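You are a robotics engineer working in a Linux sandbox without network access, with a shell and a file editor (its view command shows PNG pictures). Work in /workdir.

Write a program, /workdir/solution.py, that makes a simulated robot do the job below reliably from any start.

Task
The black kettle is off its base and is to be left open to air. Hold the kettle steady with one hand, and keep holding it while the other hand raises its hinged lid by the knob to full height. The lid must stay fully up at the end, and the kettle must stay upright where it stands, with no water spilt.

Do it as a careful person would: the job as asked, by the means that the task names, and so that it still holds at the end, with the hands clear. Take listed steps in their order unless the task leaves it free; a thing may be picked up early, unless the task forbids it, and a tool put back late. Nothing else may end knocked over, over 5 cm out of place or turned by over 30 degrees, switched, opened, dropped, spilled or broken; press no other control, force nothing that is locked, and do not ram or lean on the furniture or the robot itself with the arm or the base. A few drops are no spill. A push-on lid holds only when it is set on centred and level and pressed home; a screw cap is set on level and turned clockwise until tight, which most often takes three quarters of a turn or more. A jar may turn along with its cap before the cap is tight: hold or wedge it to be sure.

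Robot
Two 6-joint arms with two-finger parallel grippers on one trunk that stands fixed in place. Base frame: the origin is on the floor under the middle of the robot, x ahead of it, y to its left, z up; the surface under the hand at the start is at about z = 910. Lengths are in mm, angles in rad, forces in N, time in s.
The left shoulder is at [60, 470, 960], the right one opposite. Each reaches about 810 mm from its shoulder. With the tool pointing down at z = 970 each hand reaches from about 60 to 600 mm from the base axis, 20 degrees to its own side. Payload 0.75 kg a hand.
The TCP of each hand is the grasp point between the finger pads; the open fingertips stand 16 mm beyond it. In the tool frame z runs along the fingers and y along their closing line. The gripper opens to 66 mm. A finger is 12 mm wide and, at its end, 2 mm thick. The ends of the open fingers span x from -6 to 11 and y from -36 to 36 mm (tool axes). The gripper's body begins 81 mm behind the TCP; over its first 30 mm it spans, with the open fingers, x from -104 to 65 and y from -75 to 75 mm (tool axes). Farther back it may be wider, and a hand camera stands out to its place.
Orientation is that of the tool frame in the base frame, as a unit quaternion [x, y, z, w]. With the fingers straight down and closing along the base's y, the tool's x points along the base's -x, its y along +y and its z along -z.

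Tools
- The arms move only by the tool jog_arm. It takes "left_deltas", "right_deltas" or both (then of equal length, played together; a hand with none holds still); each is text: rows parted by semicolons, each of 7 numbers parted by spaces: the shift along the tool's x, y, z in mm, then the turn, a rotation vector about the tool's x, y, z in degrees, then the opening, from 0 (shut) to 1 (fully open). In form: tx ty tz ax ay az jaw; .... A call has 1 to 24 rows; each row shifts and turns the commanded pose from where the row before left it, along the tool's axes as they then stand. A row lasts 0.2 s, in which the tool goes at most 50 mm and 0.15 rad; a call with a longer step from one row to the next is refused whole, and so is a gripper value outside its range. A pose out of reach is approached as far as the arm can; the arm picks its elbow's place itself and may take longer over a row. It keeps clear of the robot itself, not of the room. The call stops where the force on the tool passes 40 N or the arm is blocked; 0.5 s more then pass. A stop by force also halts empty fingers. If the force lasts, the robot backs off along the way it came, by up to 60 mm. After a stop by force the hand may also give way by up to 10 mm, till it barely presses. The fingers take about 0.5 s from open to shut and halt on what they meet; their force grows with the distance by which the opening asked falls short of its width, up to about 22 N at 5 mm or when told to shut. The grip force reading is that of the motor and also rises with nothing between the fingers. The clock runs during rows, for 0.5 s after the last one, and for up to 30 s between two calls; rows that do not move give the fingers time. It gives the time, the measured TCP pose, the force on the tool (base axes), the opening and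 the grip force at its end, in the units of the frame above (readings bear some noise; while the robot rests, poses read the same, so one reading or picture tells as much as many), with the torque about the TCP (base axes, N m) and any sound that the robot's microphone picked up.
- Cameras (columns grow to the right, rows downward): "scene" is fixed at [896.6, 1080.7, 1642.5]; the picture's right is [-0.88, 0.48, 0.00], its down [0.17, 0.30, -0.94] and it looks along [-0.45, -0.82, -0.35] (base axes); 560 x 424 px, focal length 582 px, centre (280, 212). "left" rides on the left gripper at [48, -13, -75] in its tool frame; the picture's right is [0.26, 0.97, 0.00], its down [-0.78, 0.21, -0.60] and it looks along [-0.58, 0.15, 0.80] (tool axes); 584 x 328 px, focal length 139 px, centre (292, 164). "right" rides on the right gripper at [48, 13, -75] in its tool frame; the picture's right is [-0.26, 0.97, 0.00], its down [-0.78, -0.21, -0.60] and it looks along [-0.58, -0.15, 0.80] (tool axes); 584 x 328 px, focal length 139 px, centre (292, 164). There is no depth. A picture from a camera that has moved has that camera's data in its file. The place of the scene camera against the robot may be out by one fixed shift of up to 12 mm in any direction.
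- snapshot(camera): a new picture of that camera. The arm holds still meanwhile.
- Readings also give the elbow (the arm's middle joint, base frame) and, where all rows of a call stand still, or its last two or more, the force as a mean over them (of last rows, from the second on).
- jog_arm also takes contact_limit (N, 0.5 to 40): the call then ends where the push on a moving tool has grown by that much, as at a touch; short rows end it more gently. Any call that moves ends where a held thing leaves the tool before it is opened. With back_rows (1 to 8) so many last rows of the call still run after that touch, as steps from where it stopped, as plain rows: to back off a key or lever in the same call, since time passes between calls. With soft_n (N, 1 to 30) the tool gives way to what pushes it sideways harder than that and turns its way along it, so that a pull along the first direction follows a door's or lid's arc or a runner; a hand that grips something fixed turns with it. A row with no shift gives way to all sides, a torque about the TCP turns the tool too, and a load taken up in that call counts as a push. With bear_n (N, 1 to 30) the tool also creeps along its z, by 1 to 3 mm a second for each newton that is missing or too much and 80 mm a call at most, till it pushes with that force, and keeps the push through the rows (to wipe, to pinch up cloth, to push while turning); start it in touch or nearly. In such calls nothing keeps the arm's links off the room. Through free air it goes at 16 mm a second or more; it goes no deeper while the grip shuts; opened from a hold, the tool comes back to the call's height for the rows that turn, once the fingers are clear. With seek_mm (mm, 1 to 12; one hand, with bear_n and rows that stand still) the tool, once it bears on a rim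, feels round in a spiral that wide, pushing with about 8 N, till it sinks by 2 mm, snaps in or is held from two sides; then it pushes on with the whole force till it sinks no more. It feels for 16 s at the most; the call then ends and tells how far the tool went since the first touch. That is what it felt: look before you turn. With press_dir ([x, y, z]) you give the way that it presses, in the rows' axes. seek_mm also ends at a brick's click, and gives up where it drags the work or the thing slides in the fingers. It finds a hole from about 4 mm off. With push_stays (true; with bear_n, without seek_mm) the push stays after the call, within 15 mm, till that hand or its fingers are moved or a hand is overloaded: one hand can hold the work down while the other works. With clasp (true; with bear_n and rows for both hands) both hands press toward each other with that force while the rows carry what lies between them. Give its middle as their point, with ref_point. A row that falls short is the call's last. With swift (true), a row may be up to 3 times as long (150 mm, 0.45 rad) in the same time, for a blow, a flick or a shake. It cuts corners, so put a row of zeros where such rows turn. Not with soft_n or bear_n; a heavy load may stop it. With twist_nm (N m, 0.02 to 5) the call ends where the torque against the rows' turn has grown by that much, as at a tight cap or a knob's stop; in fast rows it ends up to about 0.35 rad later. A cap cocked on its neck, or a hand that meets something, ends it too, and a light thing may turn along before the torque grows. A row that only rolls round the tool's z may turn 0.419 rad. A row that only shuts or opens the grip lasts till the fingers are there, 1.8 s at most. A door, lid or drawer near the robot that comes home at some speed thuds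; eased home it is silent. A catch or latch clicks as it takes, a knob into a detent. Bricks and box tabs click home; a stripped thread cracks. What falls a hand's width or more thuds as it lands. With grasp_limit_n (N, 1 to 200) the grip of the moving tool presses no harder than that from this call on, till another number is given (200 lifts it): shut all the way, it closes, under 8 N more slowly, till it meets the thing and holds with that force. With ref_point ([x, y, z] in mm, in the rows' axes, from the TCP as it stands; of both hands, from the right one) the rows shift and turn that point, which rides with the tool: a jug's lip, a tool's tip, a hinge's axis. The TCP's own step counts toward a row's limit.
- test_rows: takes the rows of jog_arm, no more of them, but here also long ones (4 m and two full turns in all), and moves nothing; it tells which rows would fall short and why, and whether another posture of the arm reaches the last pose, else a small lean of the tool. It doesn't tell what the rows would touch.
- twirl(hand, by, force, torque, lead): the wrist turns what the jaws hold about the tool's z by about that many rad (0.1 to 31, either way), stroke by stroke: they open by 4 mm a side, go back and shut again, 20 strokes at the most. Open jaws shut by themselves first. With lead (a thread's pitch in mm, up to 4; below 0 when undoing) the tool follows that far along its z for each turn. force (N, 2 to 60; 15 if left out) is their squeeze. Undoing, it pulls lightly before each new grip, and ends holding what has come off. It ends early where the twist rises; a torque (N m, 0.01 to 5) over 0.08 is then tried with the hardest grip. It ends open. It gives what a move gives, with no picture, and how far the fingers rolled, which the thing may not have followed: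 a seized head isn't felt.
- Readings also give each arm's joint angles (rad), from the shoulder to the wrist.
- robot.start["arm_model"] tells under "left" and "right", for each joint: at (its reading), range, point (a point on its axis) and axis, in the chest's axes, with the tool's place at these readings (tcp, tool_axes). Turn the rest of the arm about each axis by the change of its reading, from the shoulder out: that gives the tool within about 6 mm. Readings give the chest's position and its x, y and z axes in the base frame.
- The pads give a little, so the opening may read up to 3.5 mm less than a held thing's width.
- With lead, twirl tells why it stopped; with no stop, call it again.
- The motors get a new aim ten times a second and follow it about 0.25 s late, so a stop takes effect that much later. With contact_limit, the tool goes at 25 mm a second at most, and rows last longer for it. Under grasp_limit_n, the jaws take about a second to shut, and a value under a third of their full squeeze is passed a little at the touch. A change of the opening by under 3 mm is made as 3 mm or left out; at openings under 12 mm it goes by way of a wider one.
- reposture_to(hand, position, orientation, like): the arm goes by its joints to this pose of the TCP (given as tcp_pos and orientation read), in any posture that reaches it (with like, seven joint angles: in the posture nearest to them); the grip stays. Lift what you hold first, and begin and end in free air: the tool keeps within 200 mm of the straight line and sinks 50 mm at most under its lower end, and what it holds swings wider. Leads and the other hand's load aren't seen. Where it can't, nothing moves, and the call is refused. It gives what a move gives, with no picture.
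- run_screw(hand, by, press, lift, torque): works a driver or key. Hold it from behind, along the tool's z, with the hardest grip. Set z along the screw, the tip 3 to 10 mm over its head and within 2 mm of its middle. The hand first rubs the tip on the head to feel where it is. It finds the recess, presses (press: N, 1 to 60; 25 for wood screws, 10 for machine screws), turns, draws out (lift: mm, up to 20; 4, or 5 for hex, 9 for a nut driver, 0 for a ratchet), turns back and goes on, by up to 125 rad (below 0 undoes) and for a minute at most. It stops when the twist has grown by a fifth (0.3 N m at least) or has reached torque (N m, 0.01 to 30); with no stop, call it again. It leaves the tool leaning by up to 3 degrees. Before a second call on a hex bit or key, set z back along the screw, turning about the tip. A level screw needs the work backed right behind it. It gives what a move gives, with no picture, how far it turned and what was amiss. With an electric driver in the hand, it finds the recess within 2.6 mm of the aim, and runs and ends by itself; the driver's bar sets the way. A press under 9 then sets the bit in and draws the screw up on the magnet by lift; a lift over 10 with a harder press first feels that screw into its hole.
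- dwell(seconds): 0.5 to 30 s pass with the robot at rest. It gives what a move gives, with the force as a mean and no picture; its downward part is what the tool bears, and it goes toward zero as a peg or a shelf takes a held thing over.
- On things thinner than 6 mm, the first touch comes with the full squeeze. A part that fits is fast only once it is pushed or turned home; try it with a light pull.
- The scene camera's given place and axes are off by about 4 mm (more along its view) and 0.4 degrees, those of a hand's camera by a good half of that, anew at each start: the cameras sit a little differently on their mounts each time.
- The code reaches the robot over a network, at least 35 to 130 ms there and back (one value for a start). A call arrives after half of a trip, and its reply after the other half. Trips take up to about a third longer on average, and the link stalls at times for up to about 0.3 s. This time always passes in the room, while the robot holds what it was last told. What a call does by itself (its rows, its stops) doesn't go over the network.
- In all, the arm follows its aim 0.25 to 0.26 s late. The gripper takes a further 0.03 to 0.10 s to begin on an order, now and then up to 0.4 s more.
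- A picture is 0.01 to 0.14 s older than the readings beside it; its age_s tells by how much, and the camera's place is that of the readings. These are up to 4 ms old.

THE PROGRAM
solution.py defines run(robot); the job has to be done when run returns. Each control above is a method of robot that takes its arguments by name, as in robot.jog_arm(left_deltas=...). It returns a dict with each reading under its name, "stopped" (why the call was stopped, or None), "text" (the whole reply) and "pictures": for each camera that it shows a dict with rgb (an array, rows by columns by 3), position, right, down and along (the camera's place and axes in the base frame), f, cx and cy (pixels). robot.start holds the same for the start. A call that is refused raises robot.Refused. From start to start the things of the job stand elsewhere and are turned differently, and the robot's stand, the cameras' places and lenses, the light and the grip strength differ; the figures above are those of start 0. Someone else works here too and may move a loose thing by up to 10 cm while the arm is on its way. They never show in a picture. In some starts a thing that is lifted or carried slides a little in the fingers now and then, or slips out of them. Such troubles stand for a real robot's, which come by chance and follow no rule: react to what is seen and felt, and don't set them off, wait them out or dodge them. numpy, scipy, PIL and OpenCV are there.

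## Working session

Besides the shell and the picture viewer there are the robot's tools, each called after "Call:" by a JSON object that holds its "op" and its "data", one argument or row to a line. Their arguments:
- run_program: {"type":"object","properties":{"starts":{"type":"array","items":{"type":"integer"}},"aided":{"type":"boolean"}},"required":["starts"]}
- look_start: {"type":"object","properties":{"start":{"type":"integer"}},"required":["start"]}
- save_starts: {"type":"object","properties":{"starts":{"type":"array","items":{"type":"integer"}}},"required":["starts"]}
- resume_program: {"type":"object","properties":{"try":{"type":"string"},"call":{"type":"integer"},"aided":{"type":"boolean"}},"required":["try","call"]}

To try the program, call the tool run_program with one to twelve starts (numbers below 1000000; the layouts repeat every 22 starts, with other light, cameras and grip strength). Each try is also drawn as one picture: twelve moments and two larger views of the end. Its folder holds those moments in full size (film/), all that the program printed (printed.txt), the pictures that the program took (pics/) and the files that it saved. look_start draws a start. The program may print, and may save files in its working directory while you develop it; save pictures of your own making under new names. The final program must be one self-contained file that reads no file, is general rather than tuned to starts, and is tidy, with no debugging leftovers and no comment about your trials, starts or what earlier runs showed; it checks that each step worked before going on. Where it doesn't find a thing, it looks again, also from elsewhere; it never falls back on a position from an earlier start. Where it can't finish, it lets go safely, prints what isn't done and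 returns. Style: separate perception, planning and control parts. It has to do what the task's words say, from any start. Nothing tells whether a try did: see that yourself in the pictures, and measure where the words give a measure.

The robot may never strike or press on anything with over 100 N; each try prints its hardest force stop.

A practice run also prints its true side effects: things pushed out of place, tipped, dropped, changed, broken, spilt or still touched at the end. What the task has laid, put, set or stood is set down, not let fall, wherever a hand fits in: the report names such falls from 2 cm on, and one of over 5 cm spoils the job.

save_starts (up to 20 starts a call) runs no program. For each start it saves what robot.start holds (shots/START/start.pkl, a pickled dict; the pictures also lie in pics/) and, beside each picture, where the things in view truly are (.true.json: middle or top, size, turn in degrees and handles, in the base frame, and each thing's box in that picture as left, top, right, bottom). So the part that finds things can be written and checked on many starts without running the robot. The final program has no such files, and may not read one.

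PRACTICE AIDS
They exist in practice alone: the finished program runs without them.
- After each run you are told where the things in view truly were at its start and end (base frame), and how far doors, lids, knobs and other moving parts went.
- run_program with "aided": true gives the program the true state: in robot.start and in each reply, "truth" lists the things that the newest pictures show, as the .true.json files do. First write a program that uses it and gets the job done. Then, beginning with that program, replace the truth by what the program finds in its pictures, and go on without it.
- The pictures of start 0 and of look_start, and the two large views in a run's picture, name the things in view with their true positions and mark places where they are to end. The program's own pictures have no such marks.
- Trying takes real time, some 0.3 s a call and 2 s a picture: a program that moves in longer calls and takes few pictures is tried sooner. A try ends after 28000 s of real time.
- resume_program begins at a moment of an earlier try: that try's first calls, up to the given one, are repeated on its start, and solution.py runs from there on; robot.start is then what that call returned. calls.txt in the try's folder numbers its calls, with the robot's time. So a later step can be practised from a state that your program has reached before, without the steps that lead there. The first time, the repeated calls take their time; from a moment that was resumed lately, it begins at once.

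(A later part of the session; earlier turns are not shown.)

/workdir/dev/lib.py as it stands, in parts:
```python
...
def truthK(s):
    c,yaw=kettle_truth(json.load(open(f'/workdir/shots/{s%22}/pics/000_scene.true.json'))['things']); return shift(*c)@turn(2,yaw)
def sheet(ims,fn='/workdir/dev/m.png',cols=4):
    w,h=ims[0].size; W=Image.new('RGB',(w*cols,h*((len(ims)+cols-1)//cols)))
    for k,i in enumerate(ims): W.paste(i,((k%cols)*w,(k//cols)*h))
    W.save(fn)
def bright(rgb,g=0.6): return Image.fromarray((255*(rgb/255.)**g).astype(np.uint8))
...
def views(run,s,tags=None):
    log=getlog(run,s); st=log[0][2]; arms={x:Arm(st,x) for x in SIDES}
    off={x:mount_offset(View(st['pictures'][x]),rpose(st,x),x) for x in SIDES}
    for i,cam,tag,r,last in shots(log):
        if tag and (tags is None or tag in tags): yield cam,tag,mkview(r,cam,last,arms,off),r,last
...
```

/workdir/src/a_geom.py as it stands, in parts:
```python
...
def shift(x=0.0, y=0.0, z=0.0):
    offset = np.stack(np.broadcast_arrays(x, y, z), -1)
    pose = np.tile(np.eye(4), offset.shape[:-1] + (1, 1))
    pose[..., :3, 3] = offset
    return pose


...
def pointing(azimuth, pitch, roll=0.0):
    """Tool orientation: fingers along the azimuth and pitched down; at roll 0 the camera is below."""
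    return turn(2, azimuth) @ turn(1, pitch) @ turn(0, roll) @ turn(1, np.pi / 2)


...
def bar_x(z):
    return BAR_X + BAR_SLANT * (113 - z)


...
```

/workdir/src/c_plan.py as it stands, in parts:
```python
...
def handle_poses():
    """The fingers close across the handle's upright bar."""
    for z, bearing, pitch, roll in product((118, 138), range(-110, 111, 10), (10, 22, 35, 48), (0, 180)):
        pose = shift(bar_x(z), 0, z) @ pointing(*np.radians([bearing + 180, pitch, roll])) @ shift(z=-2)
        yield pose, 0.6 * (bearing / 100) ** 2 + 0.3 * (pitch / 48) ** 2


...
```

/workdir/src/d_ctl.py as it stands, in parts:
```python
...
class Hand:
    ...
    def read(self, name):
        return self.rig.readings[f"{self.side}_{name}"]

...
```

```bash
cd /workdir && cat src/c_plan.py src/d_ctl.py
```

```text
# ----------------------------------------------------------------------------
# Planning
# ----------------------------------------------------------------------------

class Arm:
    """Kinematics of one arm, in the postures with the elbow up and the wrist bent forward."""
    JOINTS = [0, 1, 3, 4, 5, 6]

    def __init__(self, start, side):
        model = start["arm_model"][side]
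        points = np.array(model["point"])
        self.side = side
        self.shoulder = points[1] + start["chest position"]
        upper = points[3] - points[1]
        self.upper = np.linalg.norm(upper)
        self.fore = np.linalg.norm(points[5] - points[3])
        self.hand = np.linalg.norm(model["tcp"] - points[5])
        self.kink = np.arctan2(upper[0], upper[2]) - model["at"][1]
        mirror = np.sign(model["axis"][0][2])
        self.signs = np.array([mirror, 1, 1, mirror, 1, mirror])
        self.low, self.high = np.array(model["range"])[self.JOINTS].T

    def links(self, q):
        """Elbow point, wrist point and tool pose at joint angles (..., 6)."""
        q = np.moveaxis(np.asarray(q), -1, 0)
        waist = turn(2, q[0])
        elbow = self.shoulder + self.upper * (waist @ turn(1, q[1] + self.kink))[..., :3, 2]
        forearm = waist @ turn(1, q[1] + q[2] - np.pi / 2)
        wrist = elbow + self.fore * forearm[..., :3, 0]
        tool = forearm @ turn(0, q[3]) @ turn(1, q[4]) @ turn(0, q[5]) @ turn(1, np.pi / 2)
        tool[..., :3, 3] = wrist + self.hand * tool[..., :3, 2]
        return elbow, wrist, tool

    def solve(self, tool):
        """Joint angles for tool poses, and the reach that is left over."""
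        x, y, z = np.moveaxis(tool[..., :3, 3] - self.hand * tool[..., :3, 2] - self.shoulder, -1, 0)
        span = np.sqrt(x * x + y * y + z * z)
        cosine = (span ** 2 - self.upper ** 2 - self.fore ** 2) / (2 * self.upper * self.fore)
        bend = np.arccos(np.clip(cosine, -1, 1))
        lean = np.arctan2(np.hypot(x, y), z) - np.arctan2(self.fore * np.sin(bend),
                                                          self.upper + self.fore * np.cos(bend))
        waist = np.arctan2(y, x)
        rest = turn(1, np.pi / 2 - lean - bend) @ turn(2, -waist) @ tool @ turn(1, -np.pi / 2)
        q = [waist, lean - self.kink, bend + self.kink, np.arctan2(rest[..., 1, 0], -rest[..., 2, 0]),
             np.arccos(np.clip(rest[..., 0, 0], -1, 1)), np.arctan2(rest[..., 0, 1], rest[..., 0, 2])]
        return np.stack(q, -1), self.upper + self.fore - span

    def strain(self, tool):
        """Joint angles along tool paths (..., n, 4, 4) and how awkward each path is (inf: impossible)."""
        q, spare = self.solve(tool)
        spare = spare.min(-1)
        room = np.minimum(q - self.low, self.high - q).min((-1, -2))
        bent = q[..., 4].min(-1)
        jump = abs(np.diff(q, axis=-2)).max((-1, -2), initial=0)
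        cost = (7 * shortfall(spare, 50) + 2 * shortfall(room, 0.45) + 3 * shortfall(bent, 0.7))
        return q, np.where((spare > 6) & (room > 0.08) & (bent > 0.2) & (jump < 0.9), cost, np.inf)

    def spheres(self, q, opening):
        """Centres (..., n, 3) and radii (n) of spheres round the fingers, the hand and the links."""
        elbow, wrist, tool = self.links(q)
        corners = finger_corners(opening).reshape(-1, 3)
        along = np.linspace(0, 1, 7)[1:, None]
        centres = [carry(tool, np.vstack([corners, PALM[:, :3]])),
                   wrist[..., None, :] + along * (elbow - wrist)[..., None, :],
                   elbow[..., None, :] + along[:3] * (self.shoulder - elbow)[..., None, :]]
        return np.concatenate(centres, -2), np.r_[np.zeros(len(corners)), PALM[:, 3], np.full(9, 33.0)]


def shortfall(value, wanted):
    return np.maximum(1 - value / wanted, 0) ** 2


def local_spheres(arm, q, opening, kettle):
    """An arm's spheres in the kettle's frame."""
    centres, radii = arm.spheres(q, opening)
    return carry(np.linalg.inv(kettle), centres), radii


def headroom(spheres, kettle):
    """Least gap of an arm to the robot's mast, to the counter and to what may stand round the kettle."""
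    centres, radii = spheres
    x, y, _ = np.moveaxis(carry(kettle, centres), -1, 0)
    clutter = np.interp(np.hypot(centres[..., 0], centres[..., 1]), [300, 370], [55, 175])
    above = centres[..., 2] - clutter * np.clip((x - 300) / 100, 0, 1)
    return (np.minimum(above, np.hypot(x - MAST_X, y) - MAST_R) - radii).min(-1)


def gap_between(first, second):
    """Least gap between two arms' spheres; all but the fingers count a little larger."""
    (a, ra), (b, rb) = first, second
    ra, rb = ra + 5 * (ra > 0), rb + 5 * (rb > 0)
    squared = (a * a).sum(-1)[..., :, None] + (b * b).sum(-1)[..., None, :] - 2 * a @ np.swapaxes(b, -1, -2)
    return (np.sqrt(np.maximum(squared, 0)) - ra[:, None] - rb).min((-1, -2))


def handle_poses():
    """The fingers close across the handle's upright bar."""
    for z, bearing, pitch, roll in product((118, 138), range(-110, 111, 10), (10, 22, 35, 48), (0, 180)):
        pose = shift(bar_x(z), 0, z) @ pointing(*np.radians([bearing + 180, pitch, roll])) @ shift(z=-2)
        yield pose, 0.6 * (bearing / 100) ** 2 + 0.3 * (pitch / 48) ** 2


def spout_poses():
    """One finger lies under the spout, the other on the wall behind it, in the gap before the lid."""
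    for pitch, slant, roll in product((40, 48, 56, 64), range(-40, 41, 10), (90, -90)):
        pose = (shift(*SPOUT_WALL) @ pointing(0, np.radians(pitch)) @ shift(x=11.5)
                @ turn(2, np.radians(roll)) @ turn(1, np.radians(slant)) @ shift(z=-7))
        yield pose, 2.2 + (slant / 25) ** 2 + ((pitch - 50) / 20) ** 2


def knob_poses():
    """The fingers lie low over the lid and close on the knob's sides."""
    for bearing, pitch, roll in product(range(0, 360, 5), (9, 14, 20, 26, 33, 40), (0, 180)):
        pose = (shift(*KNOB) @ shift(z=-4.5) @ pointing(*np.radians([bearing + 180, pitch, roll]))
                @ shift(z=-2 - 0.3 * max(pitch - 24, 0)))
        yield pose, 0.5 * ((pitch - 22) / 15) ** 2


@dataclass(frozen=True)
class Part:
    """A part to take: its grip poses, the opening to come with, the least gap of the
    fingers on the way, and the range of openings that show that it is held."""
    name: str
    poses: Callable
    opening: float
    finger_gap: float
    widths: tuple


HANDLE_PART = Part("handle", handle_poses, 50.0, 6.0, (14.0, 30.0))
SPOUT_PART = Part("spout", spout_poses, 32.0, -np.inf, (12.0, 28.0))
KNOB_PART = Part("knob", knob_poses, 42.0, -6.0, (17.0, 28.0))
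HOVER, STANDOFF, NEAR = 150.0, 70.0, 35.0
# The way off the knob: away from the lid's face and back along the fingers.
OFF_KNOB = ((16.0, 6.0), (20.0, 30.0), (20.0, STANDOFF))
FINGER_POINTS = 2 * 4 * len(FINGER)


@dataclass
class Grip:
    """A way for one hand to take a part, in the frame of the kettle with its lid shut."""
    part: Part
    side: str
    pose: np.ndarray
    cost: float
    swept: tuple

    def at(self, back=0.0):
        """The tool's pose this far back from the grip."""
        return self.pose @ shift(z=-back)


def grips(arm, kettle, part, keep=30):
    """The best ways for an arm to come to a part of the kettle and to work it."""
    poses, costs = map(np.array, zip(*part.poses()))
    stages = [(0, 0, back) for back in (STANDOFF, 45, 25, 12, 0)]
    if part is KNOB_PART:
        stages += [(lid, 0, 0) for lid in np.linspace(0, LID_OPEN, 9)[1:]]
        stages += [(LID_OPEN, *step) for step in OFF_KNOB]
    lids, rises, backs = np.array(stages, float).T
    q, strain = arm.strain(kettle @ lid_pose(lids) @ shift(z=rises) @ poses[:, None] @ shift(z=-backs))
    possible = np.isfinite(strain)
    poses, q, costs = poses[possible], q[possible], (costs + strain)[possible]
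    centres, radii = local_spheres(arm, q, part.opening, kettle)
    gaps = kettle_distance(centres, lids) - radii
    fingers = gaps[..., :FINGER_POINTS].min((1, 2)) - part.finger_gap
    rest, around = gaps[..., FINGER_POINTS:].min((1, 2)), headroom((centres, radii), kettle).min(1)
    costs += shortfall(fingers, 4) + 2 * shortfall(rest, 30) + shortfall(around, 25)
    costs[(fingers < 0) | (rest < 9) | (around < 0)] = np.inf
    if part is not KNOB_PART:
        centres, radii = local_spheres(arm, q[:, -1:], np.mean(part.widths), kettle)
    return [Grip(part, arm.side, poses[i], costs[i], (centres[i], radii))
            for i in np.argsort(costs)[:keep] if np.isfinite(costs[i])]


def crowding(hold, lift):
    """What it costs that the lifting hand comes near the holding one (inf: too near)."""
    gap = gap_between(hold.swept, lift.swept).min()
    return shortfall(gap, 50) + 4 * shortfall(gap, 16) if gap > 8 else np.inf


def plan_job(arms, kettle):
    """The best pair of a hold (on the handle, else on the spout) and a grip on the knob."""
    best, least = None, np.inf
    for holder, lifter in (SIDES, SIDES[::-1]):
        holds = grips(arms[holder], kettle, HANDLE_PART) + grips(arms[holder], kettle, SPOUT_PART)
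        lifts = grips(arms[lifter], kettle, KNOB_PART)
        for hold, lift in sorted(product(holds, lifts), key=lambda pair: pair[0].cost + pair[1].cost):
            if hold.cost + lift.cost >= least:
                break
            cost = hold.cost + lift.cost + crowding(hold, lift)
            if cost < least:
                best, least = (hold, lift), cost
    if best is None:
        raise Failed("no pair of grips reaches the kettle where it stands")
    return best


def revise(arm, grip, kettle, partner):
    """The best grip near a planned one, for the kettle as this hand's camera sees it."""
    def cost(other):
        pair = (partner, other) if grip.part is KNOB_PART else (other, partner)
        return other.cost + crowding(*pair) + np.linalg.norm(difference(other.pose, grip.pose)[:3])

    best = min(grips(arm, kettle, grip.part), key=cost, default=None)
    if best is None or not np.isfinite(cost(best)):
        raise Failed(f"the {grip.side} hand cannot reach the {grip.part.name}")
    return best


def hover_pose(arm, grip, kettle):
    """A pose on the way to a grip, as far back as there is room for, to look at the kettle from."""
    poses = kettle @ np.array([grip.at(back) for back in np.linspace(HOVER, STANDOFF, 5)])
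    q, strain = arm.strain(poses[:, None])
    free = np.isfinite(strain) & (headroom(local_spheres(arm, q[:, 0], JAW_MAX, kettle), kettle) > 15)
    return poses[np.argmax(free) if free.any() else -1]


def lookout_pose(arm, target, distance):
    """A pose above everything on the counter, with the hand's camera turned toward a place."""
    toward = target[:2] - arm.shoulder[:2]
    radius = np.clip(np.linalg.norm(toward) - distance, 220, 430)
    place = arm.shoulder[:2] + radius * unit(toward)
    return shift(*place, COUNTER_Z + 290) @ pointing(np.arctan2(toward[1], toward[0]), np.radians(78))


def plan_route(arm, start, goal, opening, kettle, lid, other):
    """Tool poses from one pose to another that keep clear of the kettle and of the other arm's spheres."""
    def detours(pose):
        poses = [shift(z=up) @ pose @ shift(z=-back) for up, back in product((0, 70, 150), (0, 60, 130))]
        q, strain = arm.strain(np.array(poses)[:, None])
        strain[0] = 0
        return q[np.isfinite(strain), 0]

    first, last = detours(start), detours(goal)
    even = np.linspace(0, 1, 17)[1:, None]
    blends = [even ** np.repeat(powers, 3) for powers in ((1, 1), (1, 3), (3, 1))]
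    paths = np.array([np.vstack([np.linspace(first[0], a, 4)[1:], a + blend * (b - a),
                                 np.linspace(b, last[0], 4)[1:]]) for a, b, blend in product(first, last, blends)])
    centres, radii = spheres = local_spheres(arm, paths, opening, kettle)
    to_kettle = (kettle_distance(centres, lid) - radii).min(-1)
    gaps = np.stack([to_kettle, gap_between(arm.spheres(paths, opening), other),
                     headroom(spheres, kettle) + 15]).min(-1)
    length = abs(np.diff(paths, axis=1) * [1, 1, 1, 0.3, 0.3, 0.1]).sum((1, 2))
    best = np.argmin(8 * shortfall(gaps, 70).sum(0) + 3 * shortfall(to_kettle, 130).mean(1) + 0.3 * length)
    if gaps[:, best].min() < 5:
        raise Failed(f"the {arm.side} hand has no free way")
    moving = abs(np.diff(paths[best], axis=0, prepend=first[:1])).max(1) > 0
    return arm.links(paths[best][moving])[2]


# ----------------------------------------------------------------------------
# Control
# ----------------------------------------------------------------------------

class Rig:
    """The robot with its latest readings."""

    def __init__(self, robot):
        self.robot = robot
        self.readings = robot.start
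        self.hands = {side: Hand(self, side) for side in SIDES}
        self.arms = {side: hand.arm for side, hand in self.hands.items()}

    def look(self, camera):
        view = View(self.robot.snapshot(camera=camera)["pictures"][camera])
        if camera in self.hands:
            view.eye += self.hands[camera].pose[:3, :3] @ self.hands[camera].mount
        for side, hand in self.hands.items():
            view.cover_fingers(hand.pose, hand.width, 2)
            if side != camera:
                view.cover_spheres(*hand.spheres)
        return view

    def other(self, hand):
        return self.hands[SIDES[hand.side == SIDES[0]]]


class Hand:
    """One arm, moved by absolute poses.

    Its joints are soft and stick: each trails its command by a sag, plus some play
    in the direction that it last moved. The commands are given ahead by that much.
    """
    SAG_LIMITS = np.array([[-10, -32, -14, -25, -25, -25], [10, 4, 18, 25, 25, 25]]) * 1e-3

    def __init__(self, rig, side):
        self.rig, self.side = rig, side
        self.arm = Arm(rig.readings, side)
        self.command = self.pose
        self.jaw = JAW_MAX
        self.sag = np.zeros(6)
        self.sense = np.zeros(6)
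        self.mount = mount_offset(View(rig.readings["pictures"][side]), self.pose, side)

    def read(self, name):
        return self.rig.readings[f"{self.side}_{name}"]

    @property
    def pose(self):
        pose = shift(*self.read("tcp_pos"))
        pose[:3, :3] = Rotation.from_quat(self.read("orientation")).as_matrix()
        return pose

    @property
    def joints(self):
        return self.arm.solve(self.pose)[0]

    @property
    def width(self):
        return self.read("gripper_width")

    @property
    def spheres(self):
        return self.arm.spheres(self.joints, self.width)

    def play(self, pose):
        """Half the width of each joint's dead band; the shoulder's grows with its load."""
        return np.array([2, np.linalg.norm(pose[:2, 3] - self.arm.shoulder[:2]) / 30, 8, 3, 3, 3]) * 1e-3

    def send(self, commands, **options):
        """Commands these poses, one a row; False if the robot stopped on the way."""
        rows, last = [], self.command
        for pose in subdivided(last, commands, 45.0, 0.14):
            step = difference(np.linalg.inv(last) @ pose, np.eye(4))
            rows.append(" ".join(f"{n:.4f}" for n in (*step[3:], *np.degrees(step[:3]), self.jaw / JAW_MAX)))
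            last = pose
        for first in range(0, len(rows), 24):
            deltas = {f"{self.side}_deltas": ";".join(rows[first:first + 24])}
            self.rig.readings = self.rig.robot.jog_arm(**deltas, **options)
            if self.rig.readings["stopped"]:
                self.command = self.pose
                return False
        self.command = last
        return True

    def follow(self, poses, pace, pull=None):
        """Leads the tool through these poses at pace mm a row; False if the robot stopped on the way.

        In free air the sag is measured anew. In touch, pull is the shift of the command against the load.
        """
        commands, last = [], self.joints
        for pose in subdivided(self.pose, poses, pace, pace / 250):
            joints = self.arm.solve(pose)[0]
            self.sense = np.clip(self.sense + (joints - last) / 0.002, -1, 1)
            commands.append(self.arm.links(joints + self.sag + self.sense * self.play(pose))[2])
            last = joints
        if pull is not None:
            return self.send(shift(*pull) @ np.array(commands))
        arrived = self.send(commands)
        if arrived:
            lag = self.arm.solve(self.command)[0] - self.joints
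            self.sag = np.clip(lag - self.sense * self.play(self.pose), *self.SAG_LIMITS)
        return arrived

    def settle(self, target, tolerance, pace=8.0, tries=3):
        """Goes straight to a pose and corrects what is left; returns the distance that remains."""
        for _ in range(tries):
            if np.linalg.norm(difference(target, self.pose)[3:]) < tolerance or not self.follow([target], pace):
                break
        return np.linalg.norm(difference(target, self.pose)[3:])

    def relax(self):
        """Takes the load off: the command goes to the middle of the joints' play round where the tool is."""
        self.sense = np.zeros(6)
        self.send([self.arm.links(self.joints + self.sag)[2]])

    def set_jaw(self, opening, **options):
        self.jaw = opening
        self.send([self.command], **options)

    def travel(self, goal, kettle, lid):
        """Goes to a pose by a free way."""
        route = plan_route(self.arm, self.pose, goal, self.jaw, kettle, lid, self.rig.other(self).spheres)
        if len(route) and not self.follow(route, 30.0):
            raise Failed(f"the {self.side} arm was stopped on its way")
```

```bash
cd /workdir && cat dev/exp8.py dev/hook.py dev/mk.sh dev/lib.py
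```

```text
def go(robot):
    rig=Rig(robot); K=true_pose(robot.start)
    n=int(os.getcwd().split('start')[-1]); RELEASE={30:64,31:70,32:74,33:77,34:79,35:80.5}.get(n)
    def tr():
        r=robot.snapshot(camera='scene'); T=truth_of(r)
        l=[x for x in T if x['name']=='kettle lid']; k=[x for x in T if x['name']=='kettle']
        return (l[0]['now'] if l else None, (k[0]['centre'][:2],k[0]['yaw'],k[0]['tilt']) if k else None)
    def look(cam,tag):
        v=rig.look(cam); robot.log[-1][2]['tag']=tag; return v
    G=np.array([450,-20.])
    for h in rig.hands.values():
        h.follow([lookout_pose(h.arm,G,300)],30)
    for cam in ('left','right','scene'): look(cam,'survey')
    hold,lift=plan_job(rig.arms,K); print(desc(hold),'|',desc(lift))
    def take(g,partner):
        h=rig.hands[g.side]
        h.travel(hover_pose(h.arm,g,K),K,0)
        v=look(g.side,'hover')
        E=align(v,K,K,doubt(K,h.pose[:3,3],3.5,4),reaches=(16,16,14,10,7,5,3,3,2))
        g=revise(h.arm,g,E,partner)
        h.travel(E@g.at(STANDOFF),E,0)
        lefts=[]
        for back in (STANDOFF,NEAR,0):
            if back==NEAR: h.set_jaw(g.part.opening)
            if back==0:
                if g.part is SPOUT_PART: lefts.append(h.settle(E@g.at(NEAR-6),2.5,tries=2))
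                sag=h.sag
            lefts.append(h.settle(E@g.at(back),3 if back else 2,tries=1 if back else 2))
            v=look(g.side,f'b{back:.0f}')
            E=align(v,E,E,doubt(E,h.pose[:3,3],1.5,3 if back==STANDOFF else 2),reaches=(10,7,5,3,2) if back==STANDOFF else (7,5,3,2))
        h.settle(E@g.at(0),2,tries=1)
        p=h.pose; h.set_jaw(0); h.sag=sag; p2=h.pose; h.relax()
        print(np.array(lefts),'err',(np.linalg.inv(E@g.at(0))@p)[:3,3],'w',h.width,(np.linalg.inv(p)@p2)[:3,3],'relax',(np.linalg.inv(p2)@h.pose)[:3,3],tr()); look(g.side,'closed')
        return h,E,g
    hh,Eh,hold=take(hold,lift)
    lh,El,lift=take(lift,hold)
    grip=np.linalg.inv(El)@lh.pose
    def ang():
        p=carry(np.linalg.inv(El)@lh.pose@np.linalg.inv(grip),KNOB[None])[0]-HINGE
        return np.degrees(np.arctan2(p[2],-p[0])-np.arctan2(23,74.2))
    out=[]
    def to(a):
        ok=lh.follow([El@lid_pose(np.radians(a))@grip],5,pull=np.zeros(3)); t=tr(); out.append(f'{a:.0f}:{ang():.1f}/{t[0]}'); return t[0]
    for a in (6,12,20,32,45,56): t=to(a)
    if RELEASE:
        while t<RELEASE-0.5 and a<95: a+=min(max(RELEASE-t,1),8); t=to(a)
    else:
        for a in (66,75,80,84,87,90,93):
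            to(a)
            if ang()>87.5: break
    print(*out,tr()); look('left','top'); look('right','top')
    p=lh.pose; lh.set_jaw(lift.part.opening); print('opened',(np.linalg.inv(El)[:3,:3]@difference(lh.pose,p)[3:]),tr(),end=' '); robot.dwell(seconds=2); print(tr()[0])
    p=lh.pose; nrm=(El@lid_pose(LID_OPEN))[:3,2]
    for rise,back in OFF_KNOB:
        T=shift(*rise*nrm)@p@shift(z=-back); lh.follow([T],8); print((np.linalg.inv(El)[:3,:3]@difference(lh.pose,T)[3:]),tr()[0],end=' ')
    lh.set_jaw(JAW_MAX); look(lift.side,'back'); look(hold.side,'held'); up=tr()[0]>60
    lh.travel(lookout_pose(lh.arm,K[:3,3],300),K,LID_OPEN); look(lift.side,'watch'); look('scene','watch')
    p=hh.pose; hh.set_jaw(56 if up and hold.part is SPOUT_PART else hold.part.opening); print('\nholder opened',difference(hh.pose,p)[3:],end=' ')
    T=p@shift(z=-STANDOFF); hh.follow([T],10); print(difference(hh.pose,T)[3:],tr()); hh.set_jaw(JAW_MAX); look(hold.side,'back')
    hh.travel(lookout_pose(hh.arm,K[:3,3],300),K,LID_OPEN)
    for cam in ('left','right','scene'): look(cam,'end')
import pickle,sys,os
sys.path.insert(0,'/workdir/dev')
from kin import kettle_truth
np.set_printoptions(precision=1,suppress=True,linewidth=200)
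class Rec:
    def __init__(s,robot): s._r=robot; s.start=robot.start; s.Refused=robot.Refused; s.log=[('start',{},robot.start)]
    def __getattr__(s,n):
        def f(**k):
            r=getattr(s._r,n)(**k); s.log.append((n,k,r))
            if r.get('stopped'): print('   STOPPED',n,r['stopped'])
            return r
        return f
    def save(s): pickle.dump(s.log,open('log.pkl','wb'))
def truth_of(r):
    t=r['truth']; return t if isinstance(t,list) else t['things']
def true_pose(r):
    c,yaw=kettle_truth(truth_of(r)); return shift(*c)@turn(2,yaw)
def desc(g):
    z=g.pose[:3,2]
    return f"{g.side} {g.part.name} b={np.degrees(np.arctan2(-z[1],-z[0])):.0f} p={np.degrees(np.arcsin(-z[2])):.0f} cam={'up' if g.pose[2,0]>0 else 'dn'} c={g.cost:.1f}"
def run(robot):
    robot=Rec(robot)
    try: go(robot)
    finally: robot.save()
#!/bin/bash
cd /workdir; cat src/a_geom.py src/b_see.py src/c_plan.py src/d_ctl.py dev/hook.py $1 > solution.py
import sys,pickle,json,time,glob
sys.path.insert(0,'/workdir/dev')
exec(''.join(open(f'/workdir/src/{n}.py').read() for n in('a_geom','b_see','c_plan','d_ctl')))
from kin import kettle_truth
from PIL import Image, ImageDraw
np.set_printoptions(precision=1,suppress=True,linewidth=220)
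def rpose(r,s):
    P=shift(*r[s+'_tcp_pos']); P[:3,:3]=Rotation.from_quat(r[s+'_orientation']).as_matrix(); return P
def getlog(n): return pickle.load(open(glob.glob(f'/workdir/runs/{int(n):03d}_*/log.pkl')[0],'rb'))
def truthK(s):
    c,yaw=kettle_truth(json.load(open(f'/workdir/shots/{s%22}/pics/000_scene.true.json'))['things']); return shift(*c)@turn(2,yaw)
def sheet(ims,fn='/workdir/dev/m.png',cols=4):
    w,h=ims[0].size; W=Image.new('RGB',(w*cols,h*((len(ims)+cols-1)//cols)))
    for k,i in enumerate(ims): W.paste(i,((k%cols)*w,(k//cols)*h))
    W.save(fn)
def bright(rgb,g=0.6): return Image.fromarray((255*(rgb/255.)**g).astype(np.uint8))
def getlog(n,start=None):
    return pickle.load(open(glob.glob(f'/workdir/runs/{int(n):03d}_start{"*" if start is None else start}/log.pkl')[0],'rb'))
def shots(log):
    last=log[0][2]
    for i,(n,k,r) in enumerate(log):
        if n=='snapshot': yield i,k['camera'],r.get('tag'),r,last
        elif 'left_tcp_pos' in r: last=r
def mkview(r,cam,last,arms,off):
    V=View(r['pictures'][cam],0.5,8) if cam=='scene' else View(r['pictures'][cam])
    if cam!='scene': V.eye=V.eye+rpose(last,cam)[:3,:3]@off[cam]
    for s in SIDES:
        T=rpose(last,s); V.cover_fingers(T,last[s+'_gripper_width'],2)
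        if s!=cam: V.cover_spheres(*arms[s].spheres(arms[s].solve(T)[0],last[s+'_gripper_width']))
    return V
def views(run,s,tags=None):
    log=getlog(run,s); st=log[0][2]; arms={x:Arm(st,x) for x in SIDES}
    off={x:mount_offset(View(st['pictures'][x]),rpose(st,x),x) for x in SIDES}
    for i,cam,tag,r,last in shots(log):
        if tag and (tags is None or tag in tags): yield cam,tag,mkview(r,cam,last,arms,off),r,last
def overlay(r,cam,V,pose,lid,text='',size=300):
    e=trace(V,pose,lid,2); c=np.median(e.pixels,0) if len(e.pixels) else V.centre
    h=int(max(45,min(170,0.75*np.ptp(np.clip(e.pixels,0,584),axis=0).max()))); x0,y0=int(c[0]-h),int(c[1]-h); k=size/(2*h)
    im=bright(r['pictures'][cam]['rgb'],0.6).crop((x0,y0,x0+2*h,y0+2*h)).resize((size,size),Image.BICUBIC); d=ImageDraw.Draw(im)
    o,w=nearest_peaks(e.strength)
    for p,u,oo,ww in zip(e.pixels,e.usable,o,w):
        x,y=(p+0.5-[x0,y0])*k; d.ellipse((x-1,y-1,x+1,y+1),fill=(0,0,255) if not u else (0,255,0) if ww>0.4 and abs(oo)<1.2 else (255,0,0))
    d.text((2,2),text,fill=(255,0,255)); return im
def perr(P,K):
    d=difference(upright(P),K); return f'{d[3]:4.0f},{d[4]:4.0f},{np.degrees(d[2]):4.0f}'
RUNS=[(14,s) for s in (7,22,23,24,25,26,27,28)]+[(15,s) for s in range(30,36)]+[(12,19)]
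```

```bash
cd /workdir && cat dev/t6.py dev/t17.py dev/t14.py dev/kin.py | head -150; time python dev/t6.py
```

```text
exec(open('/workdir/dev/lib.py').read())
exec(open('/workdir/dev/hook.py').read())
st=pickle.load(open('/workdir/shots/0/start.pkl','rb')); arms={s:Arm(st,s) for s in SIDES}
def spare(g,K): 
    return min(arms[g.side].solve(K@lid_pose(l*(g.part is KNOB_PART))@g.pose)[1] for l in np.linspace(0,LID_OPEN,9))
for s in range(22):
    K=truthK(s); t=time.time()
    try:
        h,l=plan_job(arms,K); print(s,desc(h),f'sp={spare(h,K):.0f} |',desc(l),f'sp={spare(l,K):.0f} gap {gap_between(h.swept,l.swept).min():.0f} t={time.time()-t:.2f}')
    except Failed: print(s,'none')
exec(open('/workdir/dev/lib.py').read())
rng=np.random.default_rng(0); ims=[]
for run,s in RUNS:
    K=truthK(s); E=None; out=[]
    for cam,tag,V,r,last in views(run,s,('hover','b70','b25','b35','b0')):
        T=rpose(last,cam)
        if tag=='hover':
            if out: print(s,*out)
            E0=align(V,K,K,doubt(K,T[:3,3],3.5,4),reaches=(16,16,14,10,7,5,3,3,2)); devs=[]
            for k in range(3):
                G=shift(*rng.uniform(-20,20,2))@K@turn(2,np.radians(rng.uniform(-8,8))); t=time.time()
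                S=locate(V,G@turn(2,np.radians([-12,0,12])),(0.,),50); dt=time.time()-t
                devs.append(np.linalg.norm(difference(S.pose,E0,KNOB)[3:]))
            far=[]
            for k in range(2):
                a=rng.uniform(0,7); G=shift(100*np.cos(a),100*np.sin(a))@K; F=locate(V,G@turn(2,np.radians([-12,0,12])),(0.,),50)
                far.append(f'{F.score:.0f}/{F.share:.2f}/{apart(F.pose,G)[0]:.0f}/{apart(F.pose,K)[0]:.0f}')
            out=[f'{cam:5} hover {S.score:3.0f}/{S.share:.2f} dev',np.array(devs),f'{dt:.1f}s far',*far,'|']; E=S.pose
            ims.append(overlay(r,cam,V,S.pose,0,f'{s} {cam}',240))
        else:
            f=lambda E:assess(V,align(V,E,E,doubt(E,T[:3,3],1.5,3 if tag=='b70' else 2),reaches=(10,7,5,3,2) if tag=='b70' else (7,5,3,2)),0.)
            S=f(E); a=rng.uniform(0,7); B=f(shift(30*np.cos(a),30*np.sin(a))@E); E=S.pose
            out.append(f'{tag} {S.score:3.0f}/{S.share:.2f} ({B.score:3.0f}/{B.share:.2f})')
    print(s,*out)
sheet(ims,cols=8)
exec(open('/workdir/dev/lib.py').read())
tag=sys.argv[1]; lids=(0.,) if tag=='survey' else (0.,LID_OPEN); ims=[]
for run,s in RUNS:
    K=truthK(s); out=[]; SS=[]; t=time.time()
    vs=list(views(run,s,(tag,)))
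    if not vs: continue
    for cam,_,V,r,last in vs:
        SS.append(search(V,lids)); S=best_of(SS[-1]); out.append(f'{cam[0]} {perr(S.pose,K)} {S.score:4.0f} {np.degrees(S.lid):2.0f}')
        T=r['truth']; T=T if isinstance(T,list) else T['things']
        for x in T:
            if x['name']=='kettle lid': tl=x['now']
        ims.append(overlay(r,cam,V,S.pose,S.lid,f'{s} '+out[-1],220))
    print(f'{s:3}',' | '.join(out),end=''); g=vote(SS)
    if g: print(perr(mean_pose(g),K),'lid',round(np.degrees(lid_angle(g))),[round(np.degrees(lid_angle([x]))) for x in g],'true',tl,f'{time.time()-t:.0f}s')
    else: print('NONE')
sheet(ims,cols=9)
import numpy as np
from scipy.spatial.transform import Rotation as Rot
def rx(a):
    a=np.asarray(a,float); c,s=np.cos(a),np.sin(a); o,z=np.ones_like(a),np.zeros_like(a)
    return np.stack([o,z,z,z,c,-s,z,s,c],-1).reshape(a.shape+(3,3))
def ry(a):
    a=np.asarray(a,float); c,s=np.cos(a),np.sin(a); o,z=np.ones_like(a),np.zeros_like(a)
    return np.stack([c,z,s,z,o,z,-s,z,c],-1).reshape(a.shape+(3,3))
def rz(a):
    a=np.asarray(a,float); c,s=np.cos(a),np.sin(a); o,z=np.ones_like(a),np.zeros_like(a)
    return np.stack([c,-s,z,s,c,z,z,z,o],-1).reshape(a.shape+(3,3))
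TOOL0=ry(np.pi/2)
class Arm:
    def __init__(s,start,side):
        m=start['arm_model'][side]; s.side=side
        P=np.array(m['point'])+start['chest position']; at=np.array(m['at'])
        s.S=P[1]; s.L1=np.linalg.norm(P[3]-P[1]); s.L2=np.linalg.norm(P[5]-P[3])
        s.L3=np.linalg.norm(np.array(m['tcp'])+start['chest position']-P[5])
        s.bend=np.arctan2(P[3,0]-P[1,0],P[3,2]-P[1,2])-at[1]
        g=np.sign(m['axis'][0][2]); s.sign=np.array([g,1,1,g,1,g])
        r=np.array(m['range'])[[0,1,3,4,5,6]]; s.lo,s.hi=r[:,0],r[:,1]
    def q_of(s,r): return np.array(r[s.side+'_joint angles'])[[0,1,3,4,5,6]]*s.sign
    def like(s,q): return np.insert(q*s.sign,2,0).tolist()
    def fk(s,q):
        q=np.asarray(q,float)
        W=rz(q[...,0]); E=s.S+s.L1*(W@ry(q[...,1]+s.bend))[...,2]
        F=W@ry(q[...,1]+q[...,2]-np.pi/2); C=E+s.L2*F[...,0]
        R=F@rx(q[...,3])@ry(q[...,4])@rx(q[...,5])@TOOL0
        return C+s.L3*R[...,2],R,E,C
    def ik(s,p,R,flip=False):
        d=p-s.L3*R[...,2]-s.S
        D=np.linalg.norm(d,axis=-1); q0=np.arctan2(d[...,1],d[...,0])
        k=np.arccos(np.clip((D*D-s.L1**2-s.L2**2)/(2*s.L1*s.L2),-1,1))
        up=np.arctan2(np.hypot(d[...,0],d[...,1]),d[...,2])-np.arctan2(s.L2*np.sin(k),s.L1+s.L2*np.cos(k))
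        q1=up-s.bend; q2=k+s.bend
        M=np.swapaxes(rz(q0)@ry(q1+q2-np.pi/2),-1,-2)@R@TOOL0.T
        g=-1 if flip else 1
        q4=g*np.arccos(np.clip(M[...,0,0],-1,1))
        q3=np.arctan2(g*M[...,1,0],-g*M[...,2,0]); q5=np.arctan2(g*M[...,0,1],g*M[...,0,2])
        return np.stack([q0,q1,q2,q3,q4,q5],-1), s.L1+s.L2-D
def aim(az,pitch,roll):
    "tool z along azimuth az, pitched down; roll 0: tool x below"
    return rz(az)@ry(pitch)@rx(roll)@TOOL0
def kettle_truth(things):
    l=[x for x in things if x['name']=='kettle lid'][0]; k=[x for x in things if x['name']=='kettle'][0]
    d=np.array(k['handles'][0][:2])-l['handles'][0][:2] if abs(l['now'])<2 else np.array([l['axis'][1],-l['axis'][0]])
    yaw=np.arctan2(d[1],d[0]); u=np.array([np.cos(yaw),np.sin(yaw)])
    c=(np.array(k['centre'][:2])-28*u+np.array(l['pivot'][:2])-58*u)/2
    return np.array([c[0],c[1],k['foot_top_z'][0]]),yaw
0 left spout b=-180 p=48 cam=dn c=2.2 sp=112 | right knob b=-60 p=26 cam=up c=0.6 sp=86 gap 14 t=0.47
1 right spout b=-180 p=48 cam=dn c=2.2 sp=60 | left knob b=65 p=14 cam=up c=0.9 sp=42 gap 15 t=0.20
2 left spout b=-167 p=39 cam=dn c=2.8 sp=42 | right knob b=-85 p=14 cam=up c=0.2 sp=78 gap 13 t=0.26
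3 right handle b=-0 p=10 cam=dn c=0.0 sp=291 | left knob b=-115 p=20 cam=up c=0.0 sp=62 gap 68 t=0.29
4 left handle b=-30 p=10 cam=dn c=0.1 sp=310 | right knob b=65 p=20 cam=up c=0.1 sp=55 gap 50 t=0.28
5 right handle b=-100 p=10 cam=dn c=1.1 sp=53 | left knob b=65 p=14 cam=up c=0.3 sp=58 gap 40 t=0.19
6 left handle b=-50 p=10 cam=up c=0.2 sp=65 | right knob b=75 p=20 cam=up c=0.0 sp=119 gap 71 t=0.29
7 right spout b=-180 p=48 cam=dn c=2.2 sp=183 | left knob b=75 p=9 cam=up c=4.3 sp=17 gap 12 t=0.18
8 right handle b=40 p=10 cam=dn c=0.1 sp=71 | left knob b=-60 p=20 cam=up c=0.1 sp=55 gap 45 t=0.30
9 right spout b=-167 p=39 cam=dn c=2.9 sp=39 | left knob b=65 p=20 cam=up c=0.0 sp=59 gap 16 t=0.19
10 right spout b=-180 p=48 cam=dn c=2.2 sp=95 | left knob b=65 p=20 cam=up c=0.0 sp=49 gap 15 t=0.23
11 right spout b=-180 p=48 cam=dn c=2.2 sp=111 | left knob b=65 p=20 cam=up c=0.0 sp=69 gap 15 t=0.30
12 left handle b=-10 p=10 cam=dn c=0.0 sp=215 | right knob b=75 p=14 cam=up c=0.2 sp=54 gap 48 t=0.23
13 left handle b=-20 p=10 cam=dn c=0.0 sp=211 | right knob b=70 p=20 cam=up c=0.0 sp=110 gap 53 t=0.26
14 right handle b=20 p=10 cam=dn c=0.0 sp=60 | left knob b=-60 p=14 cam=up c=0.7 sp=39 gap 39 t=0.27
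15 right spout b=-180 p=48 cam=dn c=2.2 sp=80 | left knob b=65 p=20 cam=up c=0.0 sp=77 gap 15 t=0.32
16 right spout b=-180 p=48 cam=dn c=2.2 sp=104 | left knob b=65 p=26 cam=up c=0.2 sp=126 gap 15 t=0.53
17 right handle b=10 p=10 cam=dn c=0.0 sp=244 | left knob b=-75 p=9 cam=up c=0.6 sp=60 gap 53 t=0.41
18 left handle b=-10 p=10 cam=dn c=0.0 sp=213 | right knob b=70 p=20 cam=up c=0.0 sp=112 gap 42 t=0.27
19 right spout b=-180 p=48 cam=dn c=2.2 sp=115 | left knob b=65 p=20 cam=up c=0.0 sp=75 gap 15 t=0.30
20 left spout b=-180 p=40 cam=dn c=2.5 sp=54 | right knob b=-60 p=26 cam=up c=0.2 sp=103 gap 15 t=0.31
21 right spout b=-180 p=48 cam=dn c=2.2 sp=65 | left knob b=60 p=26 cam=up c=0.3 sp=126 gap 14 t=0.44
real	0m7.441s
user	0m6.926s
sys	0m0.214s
```

```bash
cd /workdir && cat > dev/t18.py <<'E'
exec(open('/workdir/dev/lib.py').read())
ims=[]
for run,s in [(14,25),(14,26),(14,27),(14,28),(15,30),(15,34),(15,35)]:
    K=truthK(s); first=None
    for cam,tag,V,r,last in views(run,s,('hover','b70','b25','b35','b0')):
        first=first or cam
        if cam==first:
            im=bright(r['pictures'][cam]['rgb'],0.5).crop((112,0,472,328)).resize((300,273)); ImageDraw.Draw(im).text((2,2),f'{s} {tag}',fill=(255,0,255)); ims.append(im)
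sheet(ims,cols=8)
E
python dev/t18.py
```

```text
(no output)
```

View /workdir/dev/m.png

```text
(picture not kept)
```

```bash
cd /workdir && python - <<'E'
import re
p='src/c_plan.py'; s=open(p).read()
old=s[s.index('def handle_poses'):s.index('def spout_poses')]
new='''def handle_poses():
    """The fingers close across the handle's upright bar, best from aside, where it shows clear of the body."""
    for z, bearing, pitch, roll in product((118, 135), range(-110, 111, 10), (10, 22, 35, 48), (0, 180)):
        pose = shift(bar_x(z), 0, z) @ pointing(*np.radians([bearing + 180, pitch, roll])) @ shift(z=-2)
        yield pose, 0.8 * ((abs(bearing) - 55) / 55) ** 2 + 0.3 * ((pitch - 28) / 20) ** 2


'''
open(p,'w').write(s.replace(old,new))
p='src/b_see.py'; s=open(p).read()
s=re.sub(r"    print\('   vote'.*\n","",s); open(p,'w').write(s)
E
sed -i 's/return f"{g.side} {g.part.name} b=/return f"{g.side} {g.part.name} z={g.pose[2,3]:.0f} b=/' dev/hook.py
python dev/t6.py | grep handle
```

```text
3 left handle z=119 b=-50 p=22 cam=up c=0.0 sp=98 | right knob z=218 b=65 p=20 cam=up c=0.0 sp=110 gap 50 t=0.27
4 left handle z=119 b=-50 p=22 cam=dn c=0.0 sp=247 | right knob z=218 b=65 p=20 cam=up c=0.1 sp=55 gap 46 t=0.24
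5 right handle z=135 b=-100 p=10 cam=dn c=1.3 sp=54 | left knob z=218 b=65 p=14 cam=up c=0.3 sp=58 gap 42 t=0.17
6 left handle z=119 b=-60 p=22 cam=dn c=0.0 sp=74 | right knob z=218 b=80 p=20 cam=up c=0.0 sp=105 gap 51 t=0.24
8 right handle z=119 b=50 p=22 cam=dn c=0.0 sp=83 | left knob z=218 b=-60 p=20 cam=up c=0.1 sp=55 gap 42 t=0.28
12 left handle z=136 b=-50 p=22 cam=dn c=0.0 sp=89 | right knob z=218 b=70 p=14 cam=up c=0.2 sp=52 gap 50 t=0.20
13 left handle z=119 b=-50 p=22 cam=dn c=0.0 sp=109 | right knob z=218 b=70 p=20 cam=up c=0.0 sp=110 gap 49 t=0.24
14 right handle z=119 b=40 p=22 cam=dn c=0.1 sp=103 | left knob z=218 b=-60 p=14 cam=up c=0.7 sp=39 gap 42 t=0.23
17 right handle z=119 b=50 p=22 cam=dn c=0.0 sp=119 | left knob z=218 b=-75 p=9 cam=up c=0.6 sp=60 gap 55 t=0.36
18 left handle z=119 b=-50 p=22 cam=dn c=0.0 sp=84 | right knob z=218 b=70 p=20 cam=up c=0.0 sp=112 gap 49 t=0.24
```

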